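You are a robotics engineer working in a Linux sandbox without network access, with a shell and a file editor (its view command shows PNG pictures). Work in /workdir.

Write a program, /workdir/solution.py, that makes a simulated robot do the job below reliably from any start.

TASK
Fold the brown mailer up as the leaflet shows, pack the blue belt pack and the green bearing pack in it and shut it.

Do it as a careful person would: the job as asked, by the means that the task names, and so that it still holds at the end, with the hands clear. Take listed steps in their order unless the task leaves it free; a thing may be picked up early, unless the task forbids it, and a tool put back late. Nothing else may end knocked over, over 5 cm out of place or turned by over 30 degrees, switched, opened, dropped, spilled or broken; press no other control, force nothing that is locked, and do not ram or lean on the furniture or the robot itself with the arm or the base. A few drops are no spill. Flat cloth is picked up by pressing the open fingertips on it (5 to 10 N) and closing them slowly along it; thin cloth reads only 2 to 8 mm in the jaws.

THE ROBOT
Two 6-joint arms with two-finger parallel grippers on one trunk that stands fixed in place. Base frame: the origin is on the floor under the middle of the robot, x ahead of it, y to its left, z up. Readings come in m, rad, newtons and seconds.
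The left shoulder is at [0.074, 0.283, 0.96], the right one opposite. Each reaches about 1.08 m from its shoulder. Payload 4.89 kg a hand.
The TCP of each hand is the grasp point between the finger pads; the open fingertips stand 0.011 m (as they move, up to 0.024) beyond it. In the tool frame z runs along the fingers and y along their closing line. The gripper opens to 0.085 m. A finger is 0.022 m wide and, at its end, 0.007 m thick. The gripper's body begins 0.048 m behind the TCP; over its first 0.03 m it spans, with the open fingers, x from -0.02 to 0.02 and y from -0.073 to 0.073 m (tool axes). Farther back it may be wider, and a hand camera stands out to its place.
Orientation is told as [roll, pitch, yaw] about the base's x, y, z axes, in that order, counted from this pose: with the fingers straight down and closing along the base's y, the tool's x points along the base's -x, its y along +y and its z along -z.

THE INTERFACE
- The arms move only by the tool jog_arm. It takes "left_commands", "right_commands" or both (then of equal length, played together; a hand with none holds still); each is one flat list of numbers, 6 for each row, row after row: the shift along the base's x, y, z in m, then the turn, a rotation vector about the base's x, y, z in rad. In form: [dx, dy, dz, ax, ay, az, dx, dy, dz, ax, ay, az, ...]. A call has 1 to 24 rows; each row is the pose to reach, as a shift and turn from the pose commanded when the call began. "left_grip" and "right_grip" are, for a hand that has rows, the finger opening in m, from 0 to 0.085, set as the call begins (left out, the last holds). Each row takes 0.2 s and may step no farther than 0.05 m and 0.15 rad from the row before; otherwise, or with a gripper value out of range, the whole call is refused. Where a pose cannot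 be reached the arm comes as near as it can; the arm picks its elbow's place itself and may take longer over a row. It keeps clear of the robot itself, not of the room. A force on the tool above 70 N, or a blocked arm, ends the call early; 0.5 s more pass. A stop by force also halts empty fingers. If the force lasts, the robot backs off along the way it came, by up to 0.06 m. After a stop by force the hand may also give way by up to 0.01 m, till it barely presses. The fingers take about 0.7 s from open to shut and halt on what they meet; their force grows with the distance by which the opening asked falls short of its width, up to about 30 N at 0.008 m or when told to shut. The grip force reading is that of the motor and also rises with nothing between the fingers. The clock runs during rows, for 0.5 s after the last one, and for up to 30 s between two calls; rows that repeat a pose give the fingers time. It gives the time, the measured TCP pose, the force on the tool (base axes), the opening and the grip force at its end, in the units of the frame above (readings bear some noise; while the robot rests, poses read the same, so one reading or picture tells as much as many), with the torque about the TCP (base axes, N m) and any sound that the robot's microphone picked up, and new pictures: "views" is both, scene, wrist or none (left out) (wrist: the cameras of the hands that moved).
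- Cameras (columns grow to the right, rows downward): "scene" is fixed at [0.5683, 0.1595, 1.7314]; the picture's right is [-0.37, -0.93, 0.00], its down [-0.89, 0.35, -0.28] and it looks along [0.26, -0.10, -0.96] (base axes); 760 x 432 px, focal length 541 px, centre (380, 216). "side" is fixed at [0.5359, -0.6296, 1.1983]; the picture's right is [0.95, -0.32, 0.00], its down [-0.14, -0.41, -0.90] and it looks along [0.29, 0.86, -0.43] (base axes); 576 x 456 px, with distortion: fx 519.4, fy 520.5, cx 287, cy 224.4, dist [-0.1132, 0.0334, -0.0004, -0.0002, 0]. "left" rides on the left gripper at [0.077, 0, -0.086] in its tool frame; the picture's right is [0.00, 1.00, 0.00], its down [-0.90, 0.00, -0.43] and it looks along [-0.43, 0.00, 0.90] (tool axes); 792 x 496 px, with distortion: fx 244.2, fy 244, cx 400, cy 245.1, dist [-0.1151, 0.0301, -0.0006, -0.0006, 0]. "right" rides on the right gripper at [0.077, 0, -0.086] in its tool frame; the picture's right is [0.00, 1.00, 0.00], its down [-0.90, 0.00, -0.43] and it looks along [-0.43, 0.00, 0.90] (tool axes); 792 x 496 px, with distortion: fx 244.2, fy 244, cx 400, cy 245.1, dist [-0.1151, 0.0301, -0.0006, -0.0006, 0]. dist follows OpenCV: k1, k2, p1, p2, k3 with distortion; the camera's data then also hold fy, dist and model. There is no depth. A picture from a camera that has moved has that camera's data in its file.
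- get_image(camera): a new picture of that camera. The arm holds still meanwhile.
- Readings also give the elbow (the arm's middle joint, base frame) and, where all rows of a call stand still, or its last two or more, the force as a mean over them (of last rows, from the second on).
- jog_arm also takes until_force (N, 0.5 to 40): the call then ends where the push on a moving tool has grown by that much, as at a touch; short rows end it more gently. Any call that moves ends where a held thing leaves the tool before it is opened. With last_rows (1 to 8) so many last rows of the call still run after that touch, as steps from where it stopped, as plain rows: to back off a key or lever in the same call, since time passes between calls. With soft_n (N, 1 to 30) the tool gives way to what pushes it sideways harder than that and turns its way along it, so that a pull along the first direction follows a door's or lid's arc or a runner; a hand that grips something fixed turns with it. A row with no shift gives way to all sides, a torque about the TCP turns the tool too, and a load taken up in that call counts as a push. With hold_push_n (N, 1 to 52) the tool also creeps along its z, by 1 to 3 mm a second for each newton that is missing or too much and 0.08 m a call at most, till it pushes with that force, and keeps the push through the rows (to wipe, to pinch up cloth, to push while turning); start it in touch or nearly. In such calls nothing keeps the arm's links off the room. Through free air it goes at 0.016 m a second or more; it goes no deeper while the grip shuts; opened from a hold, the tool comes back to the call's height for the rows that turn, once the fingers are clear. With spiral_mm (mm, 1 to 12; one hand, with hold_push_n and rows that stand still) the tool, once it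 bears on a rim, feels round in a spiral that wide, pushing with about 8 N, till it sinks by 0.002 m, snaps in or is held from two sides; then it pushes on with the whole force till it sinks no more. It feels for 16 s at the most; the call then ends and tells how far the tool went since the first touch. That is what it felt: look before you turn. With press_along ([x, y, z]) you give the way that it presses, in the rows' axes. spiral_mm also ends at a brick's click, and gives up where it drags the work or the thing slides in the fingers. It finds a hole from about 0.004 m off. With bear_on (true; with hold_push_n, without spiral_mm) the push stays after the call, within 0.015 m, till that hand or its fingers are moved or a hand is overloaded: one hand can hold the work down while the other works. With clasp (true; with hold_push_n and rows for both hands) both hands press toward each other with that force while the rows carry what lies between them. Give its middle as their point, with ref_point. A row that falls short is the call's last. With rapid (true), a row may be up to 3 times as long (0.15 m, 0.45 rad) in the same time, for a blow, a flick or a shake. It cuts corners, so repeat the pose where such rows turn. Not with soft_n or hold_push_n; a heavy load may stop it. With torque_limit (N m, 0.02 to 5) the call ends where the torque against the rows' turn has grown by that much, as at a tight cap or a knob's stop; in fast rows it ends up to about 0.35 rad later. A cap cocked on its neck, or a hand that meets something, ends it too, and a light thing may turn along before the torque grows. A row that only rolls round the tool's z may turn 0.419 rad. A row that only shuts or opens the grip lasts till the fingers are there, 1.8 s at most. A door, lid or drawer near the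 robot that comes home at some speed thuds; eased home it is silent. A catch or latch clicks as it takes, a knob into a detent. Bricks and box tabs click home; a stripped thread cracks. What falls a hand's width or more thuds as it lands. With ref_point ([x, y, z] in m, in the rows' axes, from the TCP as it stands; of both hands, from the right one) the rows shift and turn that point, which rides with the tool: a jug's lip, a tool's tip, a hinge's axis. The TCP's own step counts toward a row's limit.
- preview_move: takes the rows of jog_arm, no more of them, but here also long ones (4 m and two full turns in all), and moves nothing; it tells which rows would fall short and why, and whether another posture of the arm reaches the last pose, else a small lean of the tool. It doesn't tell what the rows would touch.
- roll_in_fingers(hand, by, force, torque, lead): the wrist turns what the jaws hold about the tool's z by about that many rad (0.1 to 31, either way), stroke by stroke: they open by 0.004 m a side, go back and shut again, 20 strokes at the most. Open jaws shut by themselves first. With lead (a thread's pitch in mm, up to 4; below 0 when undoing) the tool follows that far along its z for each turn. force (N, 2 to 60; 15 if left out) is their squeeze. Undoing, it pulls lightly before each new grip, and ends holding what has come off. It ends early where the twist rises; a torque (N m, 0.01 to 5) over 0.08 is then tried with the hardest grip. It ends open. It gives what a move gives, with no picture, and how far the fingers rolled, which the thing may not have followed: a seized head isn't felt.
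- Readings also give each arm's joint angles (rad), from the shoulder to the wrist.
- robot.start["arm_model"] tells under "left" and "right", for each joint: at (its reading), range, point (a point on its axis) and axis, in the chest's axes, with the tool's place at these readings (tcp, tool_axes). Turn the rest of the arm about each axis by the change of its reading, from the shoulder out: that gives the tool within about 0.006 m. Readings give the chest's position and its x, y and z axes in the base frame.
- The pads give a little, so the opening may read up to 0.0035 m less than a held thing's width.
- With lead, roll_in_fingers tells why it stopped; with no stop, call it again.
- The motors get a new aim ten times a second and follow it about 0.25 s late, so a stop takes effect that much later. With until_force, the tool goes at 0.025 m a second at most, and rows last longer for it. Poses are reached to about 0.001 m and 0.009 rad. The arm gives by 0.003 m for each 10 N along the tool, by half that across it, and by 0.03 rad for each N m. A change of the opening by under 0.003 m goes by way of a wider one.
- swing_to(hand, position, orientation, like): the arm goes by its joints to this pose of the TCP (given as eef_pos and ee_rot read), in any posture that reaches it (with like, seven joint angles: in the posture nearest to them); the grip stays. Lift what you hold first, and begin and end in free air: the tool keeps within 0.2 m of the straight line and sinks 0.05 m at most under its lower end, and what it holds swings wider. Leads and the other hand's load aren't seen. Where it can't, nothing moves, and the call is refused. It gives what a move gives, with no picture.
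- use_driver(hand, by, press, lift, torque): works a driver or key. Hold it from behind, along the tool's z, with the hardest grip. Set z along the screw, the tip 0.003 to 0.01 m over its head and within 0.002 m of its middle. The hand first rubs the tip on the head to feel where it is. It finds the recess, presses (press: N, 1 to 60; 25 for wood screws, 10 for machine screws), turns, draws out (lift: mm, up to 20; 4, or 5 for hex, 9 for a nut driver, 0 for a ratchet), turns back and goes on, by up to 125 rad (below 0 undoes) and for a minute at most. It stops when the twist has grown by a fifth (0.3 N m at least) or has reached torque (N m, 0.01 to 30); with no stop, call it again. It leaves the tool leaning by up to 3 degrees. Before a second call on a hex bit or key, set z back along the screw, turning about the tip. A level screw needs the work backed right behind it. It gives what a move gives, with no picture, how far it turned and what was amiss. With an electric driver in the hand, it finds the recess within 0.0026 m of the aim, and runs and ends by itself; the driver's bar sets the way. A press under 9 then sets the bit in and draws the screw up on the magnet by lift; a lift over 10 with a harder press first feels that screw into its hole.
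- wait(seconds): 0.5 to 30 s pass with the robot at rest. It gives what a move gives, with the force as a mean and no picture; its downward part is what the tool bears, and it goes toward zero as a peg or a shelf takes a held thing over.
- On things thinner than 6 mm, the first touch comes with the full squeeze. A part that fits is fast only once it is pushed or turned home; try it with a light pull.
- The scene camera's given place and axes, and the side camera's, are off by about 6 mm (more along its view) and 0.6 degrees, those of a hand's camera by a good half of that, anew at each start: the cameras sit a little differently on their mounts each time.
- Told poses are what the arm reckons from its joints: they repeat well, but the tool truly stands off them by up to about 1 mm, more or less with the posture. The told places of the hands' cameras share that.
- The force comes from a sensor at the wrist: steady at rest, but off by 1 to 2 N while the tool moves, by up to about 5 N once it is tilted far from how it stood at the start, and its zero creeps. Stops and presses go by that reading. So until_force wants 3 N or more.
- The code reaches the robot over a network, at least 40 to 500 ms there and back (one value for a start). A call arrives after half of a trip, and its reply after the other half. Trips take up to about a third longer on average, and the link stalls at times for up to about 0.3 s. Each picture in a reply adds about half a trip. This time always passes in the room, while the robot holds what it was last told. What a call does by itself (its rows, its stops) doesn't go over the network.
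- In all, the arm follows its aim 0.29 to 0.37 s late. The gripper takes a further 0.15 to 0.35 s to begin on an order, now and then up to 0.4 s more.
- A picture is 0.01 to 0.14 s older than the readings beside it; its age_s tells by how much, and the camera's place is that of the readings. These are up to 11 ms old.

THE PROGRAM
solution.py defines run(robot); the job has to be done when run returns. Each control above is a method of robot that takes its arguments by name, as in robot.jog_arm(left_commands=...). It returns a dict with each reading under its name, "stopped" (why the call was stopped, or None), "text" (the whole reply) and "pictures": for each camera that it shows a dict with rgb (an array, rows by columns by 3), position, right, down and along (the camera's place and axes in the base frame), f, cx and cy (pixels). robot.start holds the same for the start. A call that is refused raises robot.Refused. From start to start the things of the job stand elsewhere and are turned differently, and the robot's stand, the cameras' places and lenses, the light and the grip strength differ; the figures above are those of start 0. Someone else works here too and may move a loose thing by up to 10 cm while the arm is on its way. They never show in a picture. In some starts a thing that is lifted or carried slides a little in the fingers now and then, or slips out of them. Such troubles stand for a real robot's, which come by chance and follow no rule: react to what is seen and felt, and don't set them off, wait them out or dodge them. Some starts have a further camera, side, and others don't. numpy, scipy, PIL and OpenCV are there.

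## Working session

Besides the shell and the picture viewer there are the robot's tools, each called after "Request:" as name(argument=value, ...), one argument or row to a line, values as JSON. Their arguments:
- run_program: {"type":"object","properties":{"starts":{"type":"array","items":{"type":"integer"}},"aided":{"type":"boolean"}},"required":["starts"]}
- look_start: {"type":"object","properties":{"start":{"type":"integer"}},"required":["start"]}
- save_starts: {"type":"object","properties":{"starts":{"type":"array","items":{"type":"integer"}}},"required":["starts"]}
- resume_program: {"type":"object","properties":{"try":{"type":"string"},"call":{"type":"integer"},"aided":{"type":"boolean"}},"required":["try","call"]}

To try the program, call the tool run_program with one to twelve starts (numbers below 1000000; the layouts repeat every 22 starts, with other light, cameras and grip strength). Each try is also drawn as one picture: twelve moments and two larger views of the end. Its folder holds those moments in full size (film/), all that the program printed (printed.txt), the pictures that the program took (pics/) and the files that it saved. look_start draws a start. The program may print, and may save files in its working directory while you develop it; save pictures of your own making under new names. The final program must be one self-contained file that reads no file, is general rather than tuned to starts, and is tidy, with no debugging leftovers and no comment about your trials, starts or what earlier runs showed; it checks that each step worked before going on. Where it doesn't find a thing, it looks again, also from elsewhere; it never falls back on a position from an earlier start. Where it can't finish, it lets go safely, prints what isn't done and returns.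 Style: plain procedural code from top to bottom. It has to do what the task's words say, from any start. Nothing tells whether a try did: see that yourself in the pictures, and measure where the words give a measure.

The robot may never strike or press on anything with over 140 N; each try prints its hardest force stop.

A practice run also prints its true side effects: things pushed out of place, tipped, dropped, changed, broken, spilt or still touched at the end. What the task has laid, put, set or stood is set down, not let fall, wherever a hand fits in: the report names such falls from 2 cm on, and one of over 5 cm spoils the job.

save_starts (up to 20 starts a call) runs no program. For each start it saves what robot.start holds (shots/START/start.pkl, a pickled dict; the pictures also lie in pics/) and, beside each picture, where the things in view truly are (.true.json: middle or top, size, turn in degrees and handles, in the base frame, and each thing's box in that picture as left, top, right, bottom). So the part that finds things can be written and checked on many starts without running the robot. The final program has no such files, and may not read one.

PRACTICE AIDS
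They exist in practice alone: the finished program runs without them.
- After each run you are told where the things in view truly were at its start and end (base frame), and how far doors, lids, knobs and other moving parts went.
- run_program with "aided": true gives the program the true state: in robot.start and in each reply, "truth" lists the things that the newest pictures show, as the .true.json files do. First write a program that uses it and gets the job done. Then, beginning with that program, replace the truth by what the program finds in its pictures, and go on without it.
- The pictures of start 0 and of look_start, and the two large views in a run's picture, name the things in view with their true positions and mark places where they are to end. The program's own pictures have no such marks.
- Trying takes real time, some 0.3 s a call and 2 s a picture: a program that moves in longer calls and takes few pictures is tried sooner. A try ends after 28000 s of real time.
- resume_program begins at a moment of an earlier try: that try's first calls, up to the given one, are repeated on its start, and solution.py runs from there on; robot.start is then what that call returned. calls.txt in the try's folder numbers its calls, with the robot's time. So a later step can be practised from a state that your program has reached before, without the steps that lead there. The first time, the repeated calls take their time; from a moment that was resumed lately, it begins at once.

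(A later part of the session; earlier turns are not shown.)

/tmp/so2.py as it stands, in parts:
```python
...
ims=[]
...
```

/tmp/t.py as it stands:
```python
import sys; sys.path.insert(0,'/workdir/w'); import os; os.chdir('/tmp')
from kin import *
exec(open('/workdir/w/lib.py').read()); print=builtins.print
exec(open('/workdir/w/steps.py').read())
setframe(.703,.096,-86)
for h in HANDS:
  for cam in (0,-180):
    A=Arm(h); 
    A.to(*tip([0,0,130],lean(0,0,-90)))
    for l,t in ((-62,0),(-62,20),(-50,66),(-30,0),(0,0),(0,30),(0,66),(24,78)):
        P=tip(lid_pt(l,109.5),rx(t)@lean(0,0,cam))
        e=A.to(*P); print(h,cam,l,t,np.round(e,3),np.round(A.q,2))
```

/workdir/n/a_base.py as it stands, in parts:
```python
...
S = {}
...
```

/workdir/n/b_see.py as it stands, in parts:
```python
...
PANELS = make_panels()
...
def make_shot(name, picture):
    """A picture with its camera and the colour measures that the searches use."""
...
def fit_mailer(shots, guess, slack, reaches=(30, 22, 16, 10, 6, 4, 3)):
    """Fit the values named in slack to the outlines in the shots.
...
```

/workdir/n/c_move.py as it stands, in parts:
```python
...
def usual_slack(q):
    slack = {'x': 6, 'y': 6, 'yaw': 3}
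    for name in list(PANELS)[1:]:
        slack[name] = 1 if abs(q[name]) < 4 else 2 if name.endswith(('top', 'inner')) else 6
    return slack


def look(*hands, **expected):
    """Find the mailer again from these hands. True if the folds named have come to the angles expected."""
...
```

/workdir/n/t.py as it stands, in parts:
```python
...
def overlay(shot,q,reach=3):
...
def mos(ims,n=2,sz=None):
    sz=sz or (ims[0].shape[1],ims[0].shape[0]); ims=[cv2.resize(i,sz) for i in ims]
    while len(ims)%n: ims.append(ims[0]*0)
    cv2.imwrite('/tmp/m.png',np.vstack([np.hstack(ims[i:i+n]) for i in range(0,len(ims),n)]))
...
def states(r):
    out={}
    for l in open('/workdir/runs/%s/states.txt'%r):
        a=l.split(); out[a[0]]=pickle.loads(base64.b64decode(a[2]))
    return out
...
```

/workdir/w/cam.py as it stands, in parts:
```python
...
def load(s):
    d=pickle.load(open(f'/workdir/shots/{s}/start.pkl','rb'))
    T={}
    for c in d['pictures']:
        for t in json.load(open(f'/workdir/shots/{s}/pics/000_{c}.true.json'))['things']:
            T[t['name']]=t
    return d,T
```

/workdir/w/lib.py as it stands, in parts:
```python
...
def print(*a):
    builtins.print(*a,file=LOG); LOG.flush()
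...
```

Request:
run_program(
  starts=[170,171,163],
  aided=true,
)

```text
start 170: the program ran to its end; ended at 393 s after 216 calls; force stops 0; side effects: none; picture: runs/066_start170/film.png
truly, at the start (base frame, m): brown mailer middle [0.778, 0.233, 0.741], turned -67.0 degrees; blue belt pack middle [1.033, 0.486, 0.748], turned -94.0 degrees; brown mailer inside top [0.782, 0.235, 0.743], turned -67.0 degrees; green bearing pack middle [0.973, -0.028, 0.748], turned -58.0 degrees; brown mailer left inner wall middle [0.706, 0.405, 0.741], turned to 0.0 degrees (shut 90.0, open 0.0); brown mailer left wall top middle [0.718, 0.376, 0.741], turned to 0.0 degrees (shut 90.0, open 0.0); brown mailer left front ear middle [0.656, 0.306, 0.741], turned to -0.0 degrees (shut 90.0, open 0.0); brown mailer left outer wall middle [0.731, 0.346, 0.741], turned to -0.0 degrees (shut 90.0, open 0.0); brown mailer left back ear middle [0.811, 0.372, 0.741], turned to 0.0 degrees (shut 90.0, open 0.0); yellow duster middle [0.904, -0.522, 0.757], its own corners [[0.97, -0.575, 0.741], [0.863, -0.579, 0.749], [0.796, -0.57, 0.749], [0.965, -0.373, 0.741]], 38% lying open
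truly, at the end (base frame, m): brown mailer middle [0.722, 0.163, 0.741], turned -91.0 degrees; blue belt pack middle [0.751, 0.164, 0.751], turned -91.0 degrees; brown mailer inside top [0.726, 0.163, 0.743], turned -91.0 degrees; green bearing pack middle [0.703, 0.166, 0.751], turned -91.0 degrees; brown mailer right wall top middle [0.72, 0.073, 0.799], turned to 92.1 degrees (shut 90.0, open 0.0); brown mailer left wall top middle [0.724, 0.254, 0.799], turned to 92.3 degrees (shut 90.0, open 0.0); brown mailer right lid wing middle [0.818, 0.066, 0.844], turned to 51.0 degrees (shut 90.0, open 0.0); brown mailer left lid wing middle [0.823, 0.257, 0.844], turned to 48.5 degrees (shut 90.0, open 0.0); brown mailer right outer wall middle [0.72, 0.07, 0.771], turned to 89.5 degrees (shut 90.0, open 0.0); brown mailer left outer wall middle [0.725, 0.257, 0.771], turned to 89.5 degrees (shut 90.0, open 0.0); brown mailer right inner wall middle [0.72, 0.077, 0.771], turned to 87.2 degrees (shut 90.0, open 0.0); brown mailer right back ear middle [0.754, 0.073, 0.771], turned to 89.5 degrees (shut 90.0, open 0.0); brown mailer right front ear middle [0.686, 0.074, 0.771], turned to 89.4 degrees (shut 90.0, open 0.0); brown mailer left inner wall middle [0.724, 0.25, 0.771], turned to 87.0 degrees (shut 90.0, open 0.0); brown mailer left front ear middle [0.691, 0.254, 0.771], turned to 89.4 degrees (shut 90.0, open 0.0); brown mailer left back ear middle [0.758, 0.253, 0.771], turned to 89.5 degrees (shut 90.0, open 0.0)
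truly, parts that move: brown mailer left inner wall turns from 90 (shut) to 0 (open) degrees: 0 at the start, 0 to 115 on the way, 87 at the end; brown mailer left wall top turns from 90 (shut) to 0 (open) degrees: 0 at the start, 0 to 93.5 on the way, 92.3 at the end; brown mailer left front ear turns from 90 (shut) to 0 (open) degrees: -0 at the start, -21.8 to 157.8 on the way, 89.4 at the end; brown mailer left outer wall turns from 90 (shut) to 0 (open) degrees: -0 at the start, -0 to 90.4 on the way, 89.5 at the end; brown mailer left back ear turns from 90 (shut) to 0 (open) degrees: 0 at the start, -17.2 to 160.9 on the way, 89.5 at the end; brown mailer right front ear turns from 90 (shut) to 0 (open) degrees: -0 at the start, -21.8 to 155.6 on the way, 89.4 at the end; brown mailer front wall turns from 90 (shut) to 0 (open) degrees: 0 at the start, -1.1 to 144.2 on the way, 85.4 at the end; brown mailer right outer wall turns from 90 (shut) to 0 (open) degrees: -0 at the start, -0.1 to 90.4 on the way, 89.5 at the end

start 171: the program ran to its end; ended at 384 s after 188 calls; force stops 0; side effects: none; picture: runs/066_start171/film.png
truly, at the start (base frame, m): brown mailer middle [0.767, 0.057, 0.741], turned -119.0 degrees; blue belt pack middle [0.936, 0.29, 0.748], turned 0.0 degrees; brown mailer inside top [0.77, 0.055, 0.743], turned -119.0 degrees; green bearing pack middle [0.927, -0.266, 0.748], turned 49.0 degrees; brown mailer right inner wall middle [0.675, -0.106, 0.741], turned to 0.0 degrees (shut 90.0, open 0.0); brown mailer right wall top middle [0.691, -0.078, 0.741], turned to 0.0 degrees (shut 90.0, open 0.0); brown mailer right outer wall middle [0.706, -0.05, 0.741], turned to -0.0 degrees (shut 90.0,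 open 0.0); brown mailer right front ear middle [0.637, -0.002, 0.741], turned to -0.0 degrees (shut 90.0, open 0.0); brown mailer right back ear middle [0.784, -0.085, 0.741], turned to 0.0 degrees (shut 90.0, open 0.0); brown mailer right lid wing middle [0.864, -0.117, 0.741], turned to 0.0 degrees (shut 90.0, open 0.0); green cloth middle [0.738, -0.449, 0.755], its own corners [[0.784, -0.405, 0.741], [0.672, -0.436, 0.741], [0.655, -0.507, 0.741], [0.863, -0.476, 0.741]], 30% lying open; brown mailer front wall middle [0.692, 0.099, 0.741], turned to 0.0 degrees (shut 90.0, open 0.0); brown mailer left front ear middle [0.749, 0.198, 0.741], turned to -0.0 degrees (shut 90.0, open 0.0); purple dusting nozzle middle [0.902, -0.355, 0.779], turned -90.0 degrees; brown mailer back wall middle [0.841, 0.015, 0.741], turned to -0.0 degrees (shut 90.0, open 0.0); brown mailer lid middle [0.914, -0.026, 0.741], turned to -0.0 degrees (shut 90.0, open 0.0)
truly, at the end (base frame, m): brown mailer middle [0.675, 0.073, 0.741], turned -90.0 degrees; blue belt pack middle [0.701, 0.071, 0.751], turned -89.0 degrees; brown mailer inside top [0.679, 0.073, 0.743], turned -90.0 degrees; green bearing pack middle [0.657, 0.073, 0.751], turned 90.0 degrees; brown mailer right lid wing middle [0.767, -0.022, 0.847], turned to 52.8 degrees (shut 90.0, open 0.0); brown mailer right wall top middle [0.676, -0.018, 0.799], turned to 92.7 degrees (shut 90.0, open 0.0); brown mailer left wall top middle [0.675, 0.163, 0.799], turned to 93.0 degrees (shut 90.0, open 0.0); brown mailer left lid wing middle [0.766, 0.169, 0.846], turned to 48.9 degrees (shut 90.0, open 0.0); brown mailer right outer wall middle [0.676, -0.021, 0.771], turned to 89.5 degrees (shut 90.0, open 0.0); brown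 mailer left outer wall middle [0.675, 0.166, 0.771], turned to 89.5 degrees (shut 90.0, open 0.0); brown mailer right inner wall middle [0.676, -0.014, 0.771], turned to 86.6 degrees (shut 90.0, open 0.0); brown mailer right front ear middle [0.642, -0.018, 0.771], turned to 89.5 degrees (shut 90.0, open 0.0); brown mailer left inner wall middle [0.675, 0.159, 0.771], turned to 86.3 degrees (shut 90.0, open 0.0); brown mailer right back ear middle [0.707, -0.017, 0.769], turned to 89.5 degrees (shut 90.0, open 0.0); brown mailer left front ear middle [0.641, 0.163, 0.771], turned to 89.5 degrees (shut 90.0, open 0.0); brown mailer left back ear middle [0.706, 0.163, 0.769], turned to 89.5 degrees (shut 90.0, open 0.0)
truly, parts that move: brown mailer right inner wall turns from 90 (shut) to 0 (open) degrees: 0 at the start, 0 to 109.4 on the way, 86.6 at the end; brown mailer right wall top turns from 90 (shut) to 0 (open) degrees: 0 at the start, 0 to 98.4 on the way, 92.7 at the end; brown mailer right outer wall turns from 90 (shut) to 0 (open) degrees: -0 at the start, -0.1 to 90.4 on the way, 89.5 at the end; brown mailer right front ear turns from 90 (shut) to 0 (open) degrees: -0 at the start, -15.1 to 158.5 on the way, 89.5 at the end; brown mailer right back ear turns from 90 (shut) to 0 (open) degrees: 0 at the start, -17 to 160.8 on the way, 89.5 at the end; brown mailer right lid wing turns from 90 (shut) to 0 (open) degrees: 0 at the start, 0 to 81 on the way, 52.8 at the end; brown mailer front wall turns from 90 (shut) to 0 (open) degrees: 0 at the start, -0.7 to 140.3 on the way, 85.9 at the end; brown mailer left front ear turns from 90 (shut) to 0 (open) degrees: -0 at the start, -15.1 to 159.4 on the way, 89.5 at the end

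start 163: the program ran to its end; ended at 494 s after 241 calls; force stops 0; side effects: none; picture: runs/066_start163/film.png
truly, at the start (base frame, m): brown mailer middle [0.621, 0.149, 0.741], turned 31.0 degrees; blue belt pack middle [0.287, 0.276, 0.748], turned -105.0 degrees; brown mailer inside top [0.619, 0.152, 0.743], turned 31.0 degrees; green bearing pack middle [0.871, 0.414, 0.748], turned -163.0 degrees; mailer leaflet middle [0.58, 0.52, 0.883], turned 0.0 degrees; brown mailer tuck flap middle [0.493, 0.363, 0.741], turned to -0.0 degrees (shut 90.0, open 0.0); brown mailer lid middle [0.534, 0.294, 0.741], turned to -0.0 degrees (shut 90.0, open 0.0); brown mailer right lid wing middle [0.622, 0.348, 0.741], turned to 0.0 degrees (shut 90.0, open 0.0); brown mailer left front ear middle [0.566, 0.018, 0.741], turned to -0.0 degrees (shut 90.0, open 0.0); brown mailer left outer wall middle [0.516, 0.086, 0.741], turned to -0.0 degrees (shut 90.0, open 0.0); brown mailer left wall top middle [0.488, 0.069, 0.741], turned to 0.0 degrees (shut 90.0, open 0.0); brown mailer left inner wall middle [0.461, 0.053, 0.741], turned to 0.0 degrees (shut 90.0, open 0.0); brown mailer left lid wing middle [0.445, 0.242, 0.741], turned to 0.0 degrees (shut 90.0, open 0.0); brown mailer front wall middle [0.665, 0.076, 0.741], turned to 0.0 degrees (shut 90.0, open 0.0); brown mailer back wall middle [0.577, 0.222, 0.741], turned to -0.0 degrees (shut 90.0, open 0.0); brown mailer right back ear middle [0.677, 0.28, 0.741], turned to 0.0 degrees (shut 90.0, open 0.0)
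truly, at the end (base frame, m): brown mailer middle [0.621, 0.109, 0.741], turned -90.0 degrees; blue belt pack middle [0.647, 0.111, 0.751], turned -90.0 degrees; brown mailer inside top [0.625, 0.109, 0.743], turned -90.0 degrees; green bearing pack middle [0.601, 0.11, 0.751], turned -90.0 degrees; brown mailer right wall top middle [0.621, 0.019, 0.8], turned to 88.9 degrees (shut 90.0, open 0.0); brown mailer left wall top middle [0.621, 0.199, 0.8], turned to 88.8 degrees (shut 90.0, open 0.0); brown mailer left lid wing middle [0.723, 0.207, 0.841], turned to 41.2 degrees (shut 90.0, open 0.0); brown mailer right lid wing middle [0.721, 0.014, 0.843], turned to 53.6 degrees (shut 90.0, open 0.0); brown mailer left outer wall middle [0.621, 0.202, 0.771], turned to 89.5 degrees (shut 90.0, open 0.0); brown mailer right outer wall middle [0.621, 0.015, 0.771], turned to 89.5 degrees (shut 90.0, open 0.0); brown mailer left inner wall middle [0.621, 0.195, 0.771], turned to 90.5 degrees (shut 90.0, open 0.0); brown mailer right inner wall middle [0.621, 0.022, 0.771], turned to 90.4 degrees (shut 90.0, open 0.0); brown mailer right front ear middle [0.586, 0.019, 0.772], turned to 89.4 degrees (shut 90.0, open 0.0); brown mailer left front ear middle [0.586, 0.199, 0.772], turned to 89.4 degrees (shut 90.0, open 0.0); brown mailer left back ear middle [0.655, 0.199, 0.772], turned to 89.4 degrees (shut 90.0, open 0.0); brown mailer right back ear middle [0.655, 0.019, 0.772], turned to 89.4 degrees (shut 90.0, open 0.0)
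truly, parts that move: brown mailer tuck flap turns from 90 (shut) to 0 (open) degrees: -0 at the start, -0 to -0 on the way, -0 at the end; brown mailer lid turns from 90 (shut) to 0 (open) degrees: -0 at the start, -101.2 to 7.4 on the way, -52.2 at the end; brown mailer right lid wing turns from 90 (shut) to 0 (open) degrees: 0 at the start, 0 to 81.1 on the way, 53.6 at the end; brown mailer left front ear turns from 90 (shut) to 0 (open) degrees: -0 at the start, -19 to 156.6 on the way, 89.4 at the end; brown mailer left outer wall turns from 90 (shut) to 0 (open) degrees: -0 at the start, -0 to 90.4 on the way, 89.5 at the end; brown mailer left wall top turns from 90 (shut) to 0 (open) degrees: 0 at the start, 0 to 90.2 on the way, 88.8 at the end; brown mailer left inner wall turns from 90 (shut) to 0 (open) degrees: 0 at the start, 0 to 119.6 on the way, 90.5 at the end; brown mailer left lid wing turns from 90 (shut) to 0 (open) degrees: 0 at the start, 0 to 77.2 on the way, 41.2 at the end
```

```bash
cd /workdir; cat > /tmp/mo.py <<'EOF'
import sys,cv2,numpy as np,glob,os
r=sys.argv[1]; lo,hi=int(sys.argv[2]),int(sys.argv[3]); n=int(sys.argv[4]) if len(sys.argv)>4 else 3
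fs=[f for f in sorted(glob.glob('/workdir/runs/%s/pics/*.png'%r)) if lo<=int(os.path.basename(f)[:3])<=hi]
w=1280//n; h=int(w*380/640); ims=[]
for f in fs:
    i=cv2.imread(f); i=i[20:400,76:716] if 'left' in f or 'right' in f else i
    i=cv2.resize(i,(w,h)); cv2.putText(i,os.path.basename(f)[:-4],(5,18),0,.6,(0,255,255),2); ims.append(i)
while len(ims)%n: ims.append(ims[0]*0)
cv2.imwrite('/tmp/m.png',np.vstack([np.hstack(ims[i:i+n]) for i in range(0,len(ims),n)]))
EOF
ls runs/065_start170/pics | grep png | tr '\n' ' '; python3 /tmp/mo.py 065_start170 20 140 3; awk '{printf "%s %s %s; ", $1,$2,substr($4,1,1)}' runs/065_start170/calls.txt; echo; grep -A40 "== fold_walls" runs/066_start170/log.txt | cut -c1-150
```

```text
000_left.png 000_right.png 000_scene.png 000_side.png 001_scene.png 003_left.png 005_right.png 007_left.png 008_right.png 011_left.png 012_right.png 014_left.png 015_right.png 022_left.png 023_right.png 044_left.png 055_right.png 061_right.png 068_right.png 071_left.png 072_right.png 081_left.png 087_left.png 092_left.png 104_left.png 105_right.png 110_left.png 113_left.png 114_right.png 119_left.png 123_left.png 1 0.2 g; 2 5.2 j; 3 5.2 g; 4 5.3 g; 5 9.1 j; 6 9.2 g; 7 9.3 g; 8 15.1 j; 9 15.1 g; 10 15.2 g; 11 17.0 j; 12 17.0 g; 13 17.1 g; 14 19.1 j; 15 20.8 j; 16 26.2 j; 17 27.9 j; 18 27.9 g; 19 28.0 g; 20 30.6 j; 21 34.0 j; 22 36.3 j; 23 38.4 j; 24 40.0 j; 25 41.9 j; 26 43.4 j; 27 45.3 j; 28 48.5 j; 29 50.6 j; 30 57.5 j; 31 58.4 j; 32 60.0 j; 33 62.9 j; 34 62.9 g; 35 66.6 j; 36 68.0 j; 37 70.9 j; 38 73.1 j; 39 77.2 j; 40 78.7 j; 41 83.3 j; 42 83.4 g; 43 86.2 j; 44 89.4 j; 45 93.0 j; 46 93.0 g; 47 97.4 j; 48 100.0 j; 49 103.2 j; 50 106.5 j; 51 106.6 g; 52 108.6 j; 53 111.3 j; 54 111.3 g; 55 111.4 g; 56 116.3 j; 57 117.5 j; 58 120.0 j; 59 123.9 j; 60 127.1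 j; 61 129.8 j; 62 129.8 g; 63 133.3 j; 64 137.3 j; 65 141.4 j; 66 141.5 g; 67 145.6 j; 68 148.2 j; 69 152.3 j; 70 152.3 g; 71 155.7 j; 72 157.1 j; 73 158.8 j; 74 162.0 j; 75 163.5 j; 76 165.1 j; 77 168.2 j; 78 169.9 j; 79 172.5 j; 80 172.6 g; 81 172.7 g; 82 175.8 j; 83 177.3 j; 84 179.3 j; 85 180.3 j; 86 180.4 g; 87 183.7 j; 88 183.7 g; 89 183.8 g; 90 186.8 j; 91 188.3 j; 92 190.3 j; 93 191.8 j; 94 191.8 g; 95 197.1 j; 96 200.7 j; 97 200.8 g; 98 205.2 j; 99 207.5 j; 100 208.4 j; 101 209.8 j; 102 215.6 j; 
== fold_walls call 15 edge -233.6 117.3 22.9
#16 27s drag_blank L(-148.4 67.2 2.5) F(-1 0 1) w0.0/16 R(147.7 66.8 2.1) F(-0 -1 -1) w0.0/15 
#17 28s drag_blank L(-151.0 69.4 102.1) F(-1 0 0) w0.0/17 R(150.3 69.6 101.9) F(-1 -1 -1) w0.0/15 
   LOOK #19 drag_blank ok=1 a=0.91 (693 151 -90.0) off(0.4 -1.6 -0.3 t0) back=0
#20 31s raise_back_wall R(-0.6 -93.3 33.8) F(1 -1 -4) w60.0/0 
#21 34s raise_back_wall L(-176.4 175.2 67.3) F(-2 -1 1) w0.0/16 
#22 37s raise_back_wall R(-0.3 -92.9 -15.2) F(2 -2 -3) w60.0/0 
#23 39s raise_back_wall L(-72.6 175.2 13.7) F(-2 -1 1) w0.0/17 
#24 40s raise_back_wall R(-0.2 -93.2 18.3) F(1 -1 -4) w60.0/0 
#25 42s raise_back_wall R(-10.5 -1.0 28.9) F(2 -1 -4) w60.0/0 
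#26 44s bear/raise_back_wall R(-10.7 -0.6 17.8) F(2 -2 -2) w60.0/0 TOUCH
#27 46s pres/raise_back_wall R(-10.8 0.3 10.6) F(3 3 25) w62.0/4 
#28 49s raise_back_wall L(-71.9 -12.0 98.6) F(-1 0 0) w0.0/16 
#29 52s raise_back_wall L(-72.2 -27.8 85.6) F(4 19 25) w0.0/16 
#30 58s raise_back_wall L(-200.3 0.8 134.4) F(-0 -0 0) w0.0/16 
#31 59s raise_back_wall L(-200.1 0.3 134.0) F(-0 -0 1) w0.0/17 
#32 60s ease/raise_back_wall R(-11.3 -2.8 11.1) F(2 -2 -0) w64.4/1 
#33 63s raise_back_wall R(150.7 -143.8 108.0) F(1 -1 -4) w63.6/0 
   LOOK #34 fold_walls ok=1 a=0.92 (689 151 -89.9) off(1.3 -2.7 -0.3 t0) front=-1 lbe=-3(-0) lw=18(21)
#35 67s hold_base L(-32.5 16.7 13.7) F(0 -0 0) w40.0/0 
#36 68s bear/hold_base L(-32.4 17.4 2.7) F(-0 0 1) w40.0/0 TOUCH
#37 71s pres/hold_base L(-32.2 17.3 2.0) F(-1 -7 24) w42.4/5 
#38 74s raise_front_wall R(63.1 -111.9 -23.2) F(2 -2 -2) w0.0/16 
#39 78s raise_front_wall R(62.1 -22.6 28.7) F(2 -12 8) w0.0/10 
#40 80s raise_front_wall R(62.3 -22.2 29.7) F(1 -8 -0) w0.0/10 TOUCH
#41 84s raise_front_wall R(190.8 -27.1 127.3) F(2 2 -0) w0.0/17 
   LOOK #42 fold_walls ok=1 a=0.61 (690 150 -89.7) off(0.7 -1.6 0.5 t0) front=80 back=70 lfe=-11(0) lbe=-3(-0) lw=18(21) rfe=-11(-0) rbe=-3(0)
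== fold_all_ears call 42 edge -150.5 28.2 0.3
#43 88s fold_ear R(126.4 -86.2 16.8) F(4 4 -2) w0.0/16 
#44 91s fold_ear R(60.4 -36.7 26.4) F(2 4 0) w0.0/16 
#45 95s fold_ear R(180.0 -41.6 107.0) F(2 3 -1) w0.0/16 
   LOOK #46 fold_ears ok=1 a=0.75 (691 151 -89.6) off(1.2 -2.0 0.4 t0) front=72(84) back=70 lfe=-11(0) lbe=-3(-0) lw=18(21) rfe=80(83)
#47 99s bend_wing R(180.3 34.5 137.2) F(4 5 -2) w0.0/16 
#48 101s fold_ear R(126.8 94.1 12.3) F(3 6 -1) w0.0/17 
#49 105s fold_ear R(59.9 46.6 28.2) F(3 2 0) w0.0/16 
#50 108s fold_ear R(179.7 48.3 107.1) F(3 4 -0) w0.0/16 
   LOOK #51 fold_ears ok=1 a=0.74 (691 151 -89.9) off(1.1 -2.8 0.6 t0) front=72 back=64 lfe=-11(0) lbe=-3(-0) lw=18 rw=52(47)
#52 110s ease/free_base L(-33.6 14.4 7.1) F(-0 0 0) w44.0/0 
#53 112s free_base L(-199.2 0.3 134.8) F(1 -0 -0) w0.0/16 
   LOOK #55 fold_all_ears ok=1 a=0.80 (690 150 -89.3) off(1.1 -2.2 0.2 t0) lfe=-11(0) lbe=-3(-0) lw=18 rfe=80 rw=52(46)
#56 117s hold_base R(32.2 20.5 10.3) F(0 -1 0) w40.0/0 
```

View /tmp/m.png

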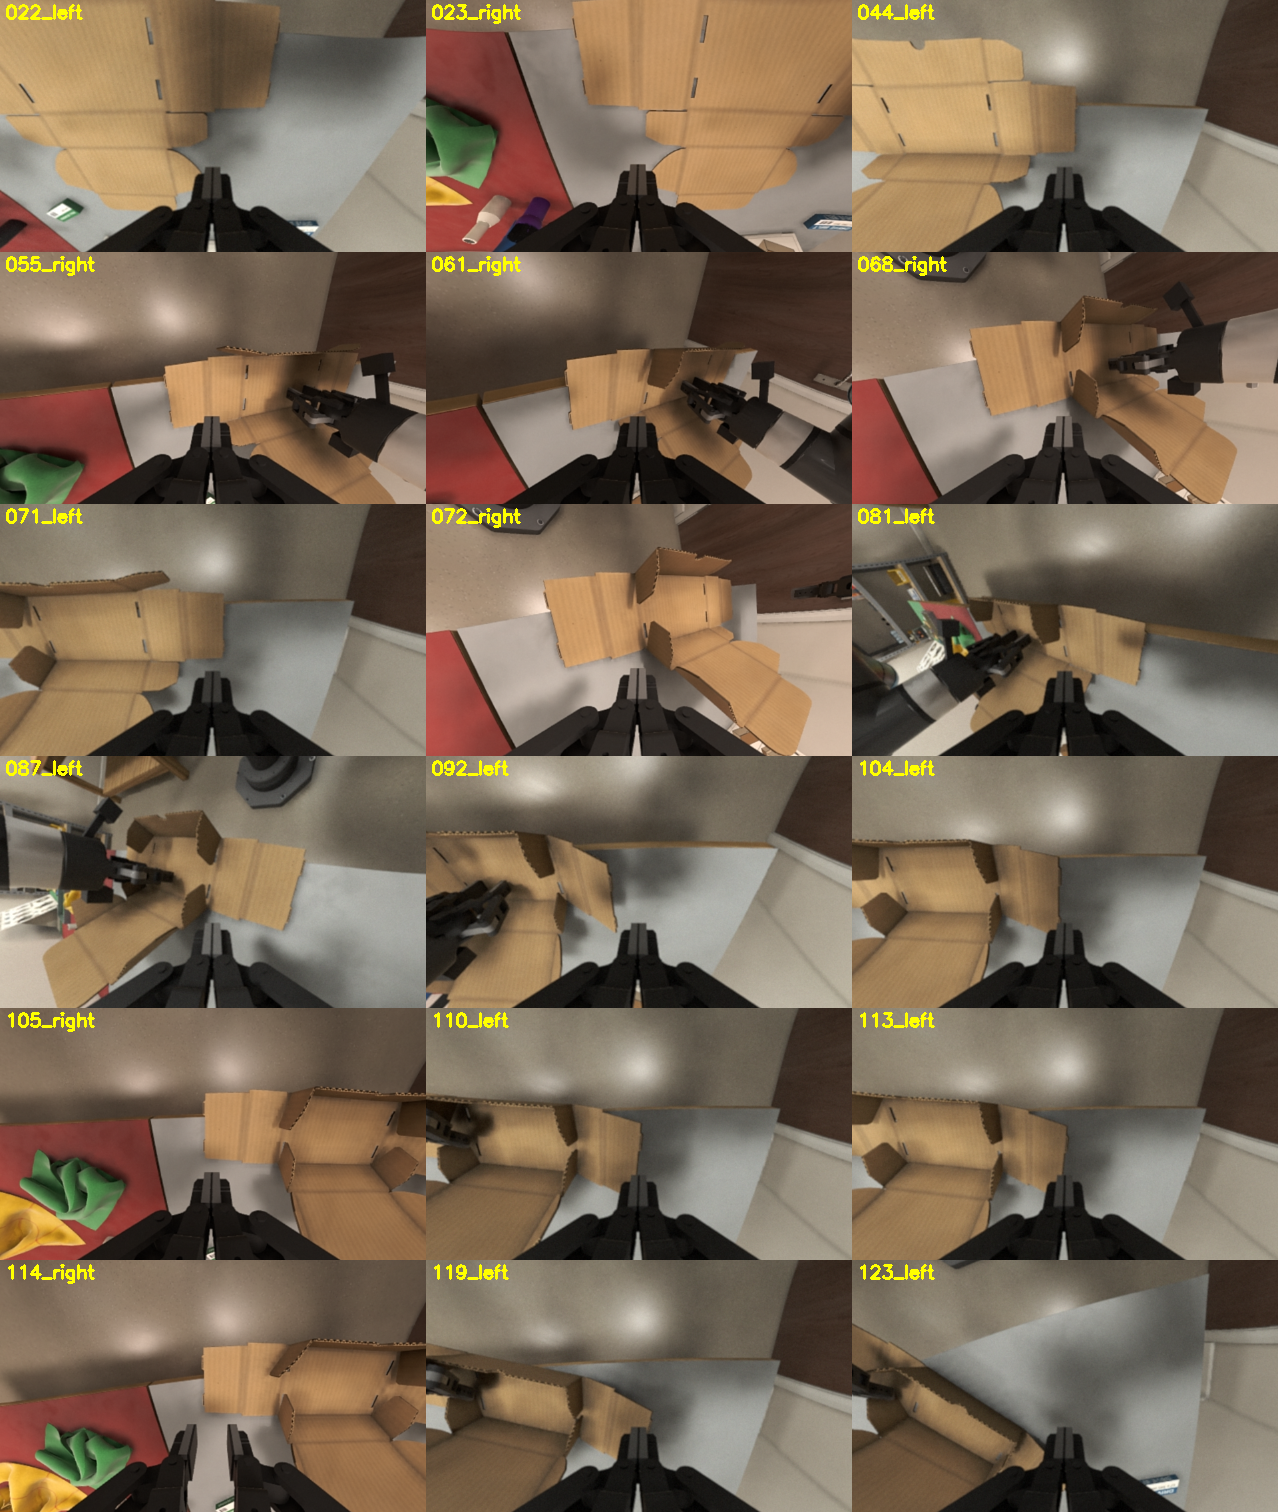

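```bash
cd /workdir; cat > /tmp/rp.py <<'EOF'
exec(open('/workdir/n/t.py').read()); exec(open('/workdir/n/c_move.py').read())
class GiveUp(Exception): pass
def pic(r,f):
    j=json.load(open('/workdir/runs/%s/pics/%s.json'%(r,f))); j['rgb']=cv2.imread('/workdir/runs/%s/pics/%s.png'%(r,f))[...,::-1]; return make_shot(f[4:],j)
def show(q): return '(%.1f %.1f %.1f) '%(q['x'],q['y'],q['yaw'])+' '.join('%s=%.0f'%(''.join(w[0] for w in k.split()) if ' ' in k else k,q[k]) for k in list(PANELS)[1:] if abs(q[k])>4)
def step(r,fs,**e):
    global take
    sh=[pic(r,f) for f in fs]; take=lambda *c: sh
    ok=look(**e); print(fs,ok,'%.2f'%fit_mailer(sh,S['mailer'],usual_slack(S['mailer']),(3,))[1],show(S['mailer'])); return sh
EOF
cat > /tmp/a.py <<'EOF'
exec(open('/tmp/rp.py').read())
st=states('066_start170'); S.update(st['fold_walls']); r='065_start170'
print(show(S['mailer'])); S['mailer']={**S['mailer'],'x':693,'y':151,'yaw':-90}
ims=[]
for fs,e in [(['022_left','023_right'],{}),(['044_left'],dict(back=72,left_wing=18)),(['055_right'],dict(front=80)),(['061_right'],{'right front ear':83}),(['068_right'],{'right back ear':83,'right wing':47}),(['071_left','072_right'],{}),(['081_left'],{'left front ear':83}),(['087_left'],{'left back ear':83,'left wing':47}),(['092_left'],{'left outer':35}),(['104_left','105_right'],dict(front=80,back=72))]:
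    sh=step(r,fs,**e)
    if fs[-1] in('055_right','061_right','068_right','105_right'): ims.append(overlay(sh[-1],S['mailer'])[60:380,250:700])
mos(ims,2,(640,455))
q=S['mailer']; sl=usual_slack(q)
for a in (83,70,60):
    q2={**q,'right front ear':a,'right back ear':a}; f=fit_mailer(sh,q2,{**sl,'right front ear':25,'right back ear':25}); print(a,'%.2f'%f[1],show(f[0]))
EOF
timeout 200 python3 /tmp/a.py; sed -n '/^def match_outline/,/^def find_/p' n/b_see.py | head -130
```

```text
(779.3 233.2 -67.1) 
['022_left', '023_right'] True 0.91 (693.1 150.8 -89.9) 
['044_left'] True 0.93 (688.8 151.6 -89.8) back=69 lw=21
['055_right'] True 0.65 (689.8 150.6 -89.8) front=79 back=70 lw=21
['061_right'] True 0.73 (690.8 160.0 -92.7) front=80 back=67 lw=21 rfe=83
['068_right'] True 0.76 (691.1 159.8 -93.1) front=73 back=62 lw=18 rfe=83 rbe=83 rw=47
['071_left', '072_right'] True 0.78 (690.4 159.6 -92.5) front=74 back=62 lw=16 rfe=82 rbe=84 rw=45
['081_left'] True 0.87 (691.5 158.2 -92.1) front=70 back=61 lfe=83 lw=16 rfe=81 rbe=84 rw=45
['087_left'] True 0.90 (691.4 157.2 -92.0) front=69 back=59 lfe=83 lbe=83 lw=47 rfe=80 rbe=85 rw=45
['092_left'] True 0.88 (693.0 157.7 -91.9) front=69 back=59 lfe=83 lbe=83 lo=38 lw=51 rfe=80 rbe=85 rw=45
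['104_left', '105_right'] True 0.85 (691.2 159.7 -93.1) front=81 back=70 lfe=83 lbe=81 lo=36 lw=52 rfe=79 rbe=86 rw=55
83 0.85 (691.1 159.6 -93.1) front=81 back=70 lfe=83 lbe=80 lo=36 lw=52 rfe=82 rbe=86 rw=56
70 0.84 (691.1 159.7 -93.1) front=81 back=70 lfe=83 lbe=80 lo=36 lw=52 rfe=72 rbe=86 rw=56
60 0.85 (691.1 159.6 -93.1) front=81 back=70 lfe=83 lbe=80 lo=36 lw=52 rfe=57 rbe=86 rw=56
def match_outline(shot, q, reach):
    """Pair points of the mailer's expected outline with the nearest edge of card in the picture."""
    panel, flat, along, out = RIM
    R, t = place_panels(q)
    R, t = R[panel], t[panel]
    points = np.einsum('nij,nj->ni', R, flat) + t
    pixels, ahead = project(shot, q, points)
    step = lambda d: project(shot, q, points + np.einsum('nij,nj->ni', R, d))[0] - pixels
    tangent = step(along)
    length = np.linalg.norm(tangent, axis=1) + 1e-9
    normal = tangent[:, ::-1] * [1, -1] / length[:, None]
    normal *= np.where((normal * step(out)).sum(1) < 0, -1, 1)[:, None]
    face = step(np.tile(vec(0, 0, 1.5), (len(flat), 1)))
    sign = np.where((normal * face).sum(1) < 0, -1, 1)[:, None]
    flat, pixels = flat + sign * vec(0, 0, 1.5), pixels + sign * face
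    mask = silhouette(shot, q)
    free = lambda d: sample(mask, 2 * (pixels + d * normal) + 0.5, 255) < 64
    keep = ahead & free(1.5) & free(3.5) & (length > 0.2)
    panel, flat, pixels, normal, length = panel[keep], flat[keep], pixels[keep], normal[keep], length[keep]
    if not keep.any():
        return None
    offsets = np.arange(-reach - 4, reach + 5.0)
    profile = sample(cardness(shot), pixels[:, None] + offsets[:, None] * normal[:, None])
    n = len(offsets) - 7
    window = np.stack([profile[:, i:i + n] for i in range(8)])
    inner, outer = window[:2].mean(0), window[6:].mean(0)
    half = (inner + outer) / 2
    edge = (window[3] >= half) & (window[4] < half) & (inner > 0.6) & (inner - outer > 0.3)
    place = offsets[:n] + 1.5 + np.clip((window[2:6] - outer) / np.maximum(inner - outer, 0.1), 0, 1).sum(0)
    edge &= np.isfinite(place)
    best = np.where(edge, np.abs(place), np.inf).argmin(1)
    rows = np.arange(len(best))
    found = edge[rows, best]
    visible = np.isfinite(profile[:, reach:reach + 9]).all(1)
    goal = (pixels * normal).sum(1) + place[rows, best]
    return {'panel': panel[found], 'flat': flat[found], 'normal': normal[found], 'goal': goal[found],
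            'weight': np.minimum(length[found], 1), 'visible': visible.sum()}


def misfit(matches, q):
    R, t = place_panels(q)
    out = []
    for shot, m in matches:
        points = np.einsum('nij,nj->ni', R[m['panel']], m['flat']) + t[m['panel']]
        out.append((project(shot, q, points)[0] * m['normal']).sum(1) - m['goal'])
    return np.concatenate(out)


def fit_mailer(shots, guess, slack, reaches=(30, 22, 16, 10, 6, 4, 3)):
    """Fit the values named in slack to the outlines in the shots.

    Gives the new values, the share of the outline that agrees, and the doubt left in each value.
    """
    q = dict(guess)
    names = list(slack)
    firmness = 1 / vec(*slack.values()) ** 2
    for reach in reaches:
        matches = [(shot, match_outline(shot, q, reach)) for shot in shots]
        matches = [(shot, m) for shot, m in matches if m and len(m['goal'])]
        if not matches:
            return dict(guess), 0.0, dict(slack)
        error = misfit(matches, q)
        slope = np.stack([(misfit(matches, {**q, k: q.get(k, 0.0) + 0.05}) - error) / 0.05 for k in names], 1)
        drift = vec(*(q.get(k, 0.0) - guess.get(k, 0.0) for k in names))
        weights = np.concatenate([m['weight'] for _, m in matches]) / 4
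        change = np.zeros(len(names))
        for scale in (reach / 2, reach / 3, reach / 4, reach / 4):
            w = weights / (1 + ((error + slope @ change) / scale) ** 2) ** 2 / max(1, scale)
            normal = slope.T @ (slope * w[:, None]) + np.diag(firmness)
            change = -np.linalg.solve(normal, slope.T @ (w * error) + firmness * drift)
        for k, d in zip(names, change):
            q[k] = q.get(k, 0.0) + d
    agree = (np.abs(error + slope @ change) < 2).sum() / max(sum(m['visible'] for _, m in matches), 30)
    return q, agree, dict(zip(names, np.sqrt(np.diag(np.linalg.inv(normal)))))


def table_rim(shot, q):
    """Mask of the table's wooden rim, which has much the colour of card."""
    yaw, on_edge = S['edge']
    line = vec(*on_edge, q['z']) + np.arange(-600, 600, 10)[:, None] * vec(cos(yaw), sin(yaw), 0)
    mask = np.zeros(shot['red'].shape, np.uint8)
    for below in (0, 10, 20):
        pixels, ahead = project(shot, q, line - vec(0, 0, below))
        cv2.polylines(mask, [pixels[ahead].astype(np.int32)], False, 1, 11)
    return mask > 0


def stands_out(shots, q, name):
    """Whether a panel that should be folded in is seen standing out beyond the rest of the mailer."""
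    grown = lambda mask, n: cv2.dilate(mask, np.ones((n, n))) > 0
    for angle in range(-60, 61, 15):
        inside, around = [], []
        for shot in shots:
            rest, whole = (silhouette(shot, {**q, name: a})[::2, ::2] for a in (q[name], angle))
            beyond = ~grown(rest, 7) & ~table_rim(shot, q) & np.isfinite(cardness(shot))
            inside += list(cardness(shot)[beyond & (whole > 0)])
            around += list(cardness(shot)[beyond & grown(whole, 21) & (whole == 0)])
        if min(len(inside), len(around)) > 200 and np.mean(inside) - np.mean(around) > 0.62:
            return True
    return False


def spot_blank(shot):
    """Rough place of the flat blank: the best match of its shape with what is brown."""
    step, half = 5.0, 64
    grid = table_grid(-100, 1400, -900, 1000, step, TABLE + 3)
    red, yellow = (np.nan_to_num(from_above(shot, {}, grid, k)) for k in ('red', 'yellow'))
    brown = np.clip(np.minimum(1.6 * red, yellow), -0.2, 0.5).astype(np.float32)
    best = (-1, None)
    for yaw in range(-180, 180, 5):
        shape = np.zeros((2 * half + 1,) * 2, np.uint8)
        for _, _, _, outline in PANELS.values():
            corners = np.array(outline, float) @ rz(yaw)[:2, :2].T / step + half
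            cv2.fillPoly(shape, [np.round(corners).astype(np.int32)], 1)
        margin = cv2.dilate(shape, np.ones((13, 13))) - shape
        inside = shape - cv2.erode(shape, np.ones((13, 13)))
        pattern = (inside / inside.sum() - margin / margin.sum()).astype(np.float32)
        _, score, _, (i, j) = cv2.minMaxLoc(cv2.matchTemplate(brown, pattern, cv2.TM_CCORR))
        if score > best[0]:
            best = (score, flat_mailer(*grid[j + half, i + half, :2], yaw))
    return best[1] if best[0] > 0.12 else None


def find_edge(shots, q):
```

View /tmp/m.png

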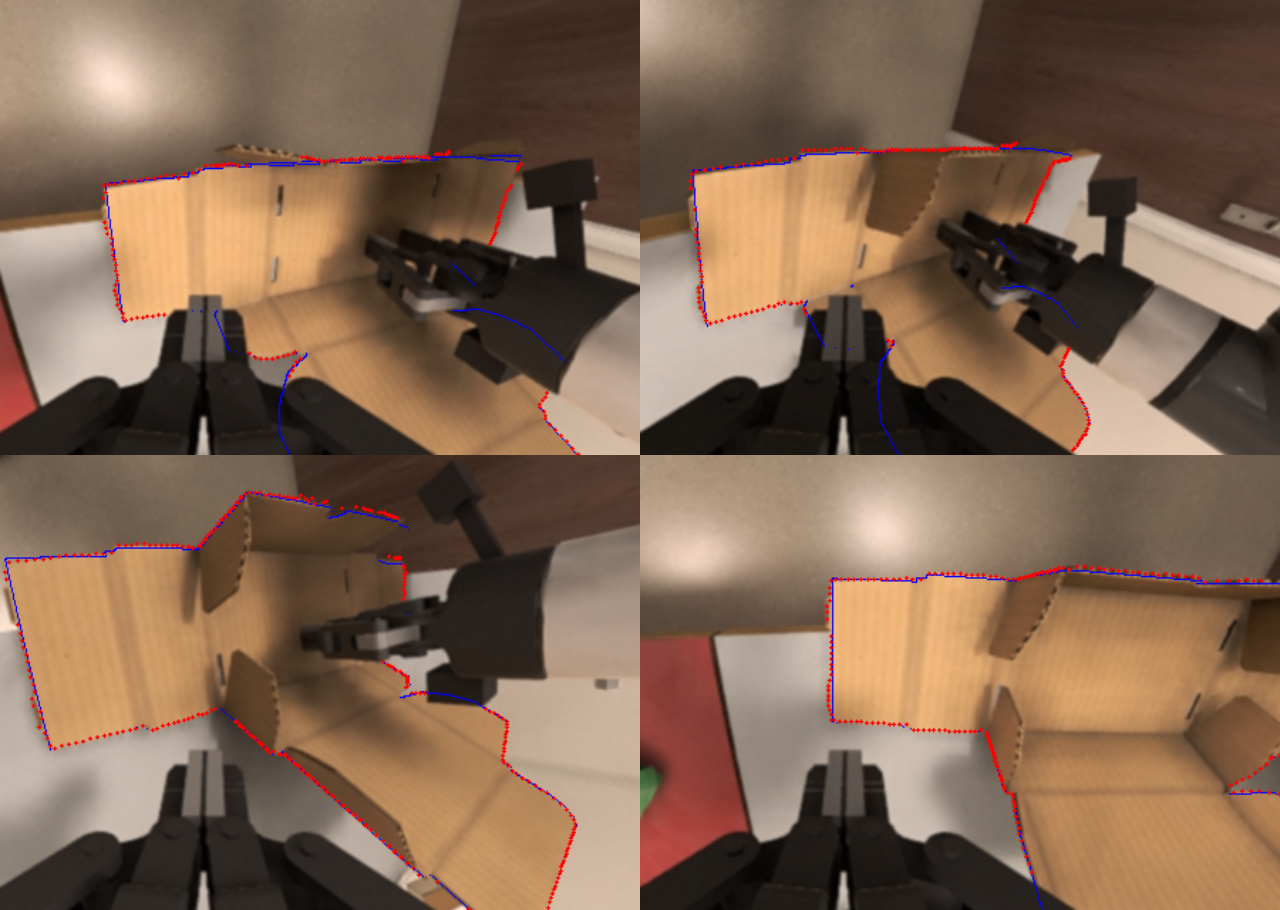

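```bash
cd /workdir; awk '$1>125 && $1<215 {printf "%s %s %s; ", $1,$2,substr($4,1,1)}' runs/065_start171/calls.txt; echo; ls runs/065_start171/pics | grep png | tr '\n' ' '; echo; sed -n '/== pack_both/,$p' runs/066_start171/log.txt | cut -c1-140; python3 /tmp/mo.py 065_start171 175 260 4
```

```text
126 282.9 j; 127 283.9 j; 128 285.9 j; 129 287.2 j; 130 288.2 j; 131 290.1 j; 132 291.9 j; 133 294.4 j; 134 296.5 j; 135 298.2 j; 136 300.3 j; 137 302.3 j; 138 305.0 j; 139 307.4 j; 140 310.1 j; 141 312.5 j; 142 313.8 j; 143 317.3 j; 144 319.9 j; 145 321.9 j; 146 325.3 j; 147 325.5 g; 148 325.8 g; 149 328.8 j; 150 328.9 g; 151 330.9 j; 152 331.0 g; 153 333.8 j; 154 336.1 j; 155 341.8 j; 156 342.7 j; 157 345.2 j; 158 346.5 j; 159 349.9 j; 160 350.1 g; 161 350.4 g; 162 350.9 g; 163 351.2 g; 164 355.9 j; 165 356.1 g; 166 358.1 j; 167 358.3 g; 168 362.3 j; 169 364.5 j; 170 365.9 j; 171 367.8 j; 172 369.8 j; 173 371.3 j; 174 374.7 j; 175 374.9 g; 176 375.2 g; 177 375.7 g; 178 376.0 g; 179 380.5 j; 180 380.7 g; 181 382.7 j; 182 382.9 g; 183 387.0 j; 184 389.1 j; 185 390.5 j; 186 392.3 j; 187 394.5 j; 188 396.0 j; 189 399.4 j; 190 399.6 g; 191 399.9 g; 192 400.4 g; 193 400.7 g; 194 404.6 j; 195 406.3 j; 196 407.9 j; 197 411.0 j; 198 411.1 g; 199 411.4 g; 200 412.0 g; 201 412.3 g; 202 416.2 j; 203 416.3 g; 204 418.4 j; 205 418.6 g; 206 421.5 j; 207 423.5 j; 208 428.6 j; 209 430.4 j; 210 432.4 j; 211 434.1 j; 212 436.4 j; 213 436.5 g; 214 436.8 g; 
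000_left.png 000_right.png 000_scene.png 000_side.png 001_scene.png 003_left.png 004_right.png 007_left.png 008_right.png 011_left.png 012_right.png 014_left.png 015_right.png 022_left.png 023_right.png 044_left.png 055_right.png 061_right.png 068_right.png 072_left.png 073_right.png 082_left.png 087_left.png 092_left.png 105_left.png 106_right.png 111_left.png 115_left.png 141_right.png 146_right.png 181_left.png 182_right.png 184_left.png 186_left.png 195_left.png 196_right.png 197_left.png 198_right.png 201_right.png 203_right.png 212_left.png 213_right.png 214_left.png 215_right.png 217_left.png 219_left.png 228_left.png 229_right.png 230_left.png 231_right.png 236_left.png 237_right.png 238_left.png 239_right.png 242_right.png 244_right.png 252_left.png 253_right.png 254_left.png 255_right.png 290_left.png 291_right.png 307_left.png 308_right.png 
== pack_both call 149 edge -79.2 66.5 0.7
   GRIP ['left', -180, 0, 'stow', 0, 8, 45, 67, np.float64(89.76139074274036)]
#150 323s pick_up L(-214.4 259.7 130.1) F(1 0 -1) w85.0/0 
   PACK blue 1 1.00 (-216 260) 90 true (-215 262 8) 90
#152 325s pick_up L(-215.5 259.3 45.5) F(1 -0 1) w67.0/0 
   PACK blue 1 1.00 (-216 260) 90 true (-215 262 8) 90
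#154 328s pick_up L(-215.6 259.5 14.1) F(1 0 1) w67.0/0 
#155 330s pick_up L(-215.6 259.5 9.4) F(1 0 1) w43.9/33 
#156 336s carry L(0.2 -2.8 83.6) F(0 0 1) w43.9/34 
#157 338s carry L(0.5 -2.5 30.8) F(1 0 0) w43.9/33 
#158 339s carry L(0.8 -2.2 13.3) F(1 0 -0) w43.9/33 
#159 341s carry L(0.8 -2.2 14.3) F(0 -0 -0) w50.0/0 
#160 343s carry L(0.8 -3.6 123.7) F(0 0 1) w50.0/0 
#161 346s carry L(-199.6 -0.9 139.3) F(-0 1 1) w50.0/0 R(199.7 0.9 136.0) F(-0 0 -0) w34.6/0 
   LOOK #163 stow ok=1 a=0.89 (675 73 -89.6) off(0.7 0.0 -0.1 t0) lw=49 rw=53
   PACK blue 2 1.09 (-0 -3) -0 true (2 -2 11) -0
#166 351s push_blue_back L(0.1 -41.7 28.8) F(1 1 0) w36.0/0 
#167 353s push_blue_back L(0.2 -42.0 9.7) F(1 0 1) w36.0/0 
#168 354s push_blue_back L(-0.3 -7.4 9.7) F(0 0 0) w36.0/0 
#169 358s push_blue_back L(-199.7 -1.2 136.8) F(0 0 0) w36.0/0 
   LOOK #171 stow ok=1 a=0.91 (676 73 -89.7) off(0.7 -0.3 -0.0 t0) lw=49 rw=53
   PACK blue 2 1.09 (-0 27) -0 true (2 25 11) 1
   GRIP ['right', -90, 0, 'stow', 0, 3.5, 75, 85, np.float64(-40.32787432993001)]
#174 363s pick_up R(339.4 249.9 117.3) F(-0 1 -1) w85.3/0 
   PACK green 1 1.07 (340 251) -40 true (341 249 8) -41
#176 365s pick_up R(339.6 251.6 39.3) F(-0 0 -0) w85.3/0 
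   PACK green 1 1.13 (339 250) -40 true (341 249 8) -41
#178 368s pick_up R(338.7 250.6 7.3) F(-0 0 -0) w85.3/0 
#179 370s pick_up R(338.8 250.7 3.9) F(0 0 2) w74.9/34 
#180 375s carry R(-0.6 -19.5 25.1) F(-0 1 -1) w74.9/33 
#181 377s carry R(-0.5 -19.1 7.1) F(-0 1 -0) w74.9/34 TOUCH
#182 379s carry R(-0.5 -19.0 10.0) F(0 0 -0) w82.8/0 
#183 380s carry R(-0.7 -18.2 132.4) F(-0 0 -1) w82.8/0 
#184 383s carry L(-199.7 -1.7 136.9) F(0 1 0) w36.0/0 R(199.9 0.9 147.2) F(-0 1 -1) w82.8/0 
   LOOK #186 stow ok=1 a=0.91 (676 73 -89.7) off(0.6 -0.5 -0.0 t0) lw=49 rw=53(56)
   PACK green 2 1.00 (-3 -20) -0 true (0 -19 11) -0
== crease_lid call 188 edge -78.5 66.9 0.8
END cpu 16
```

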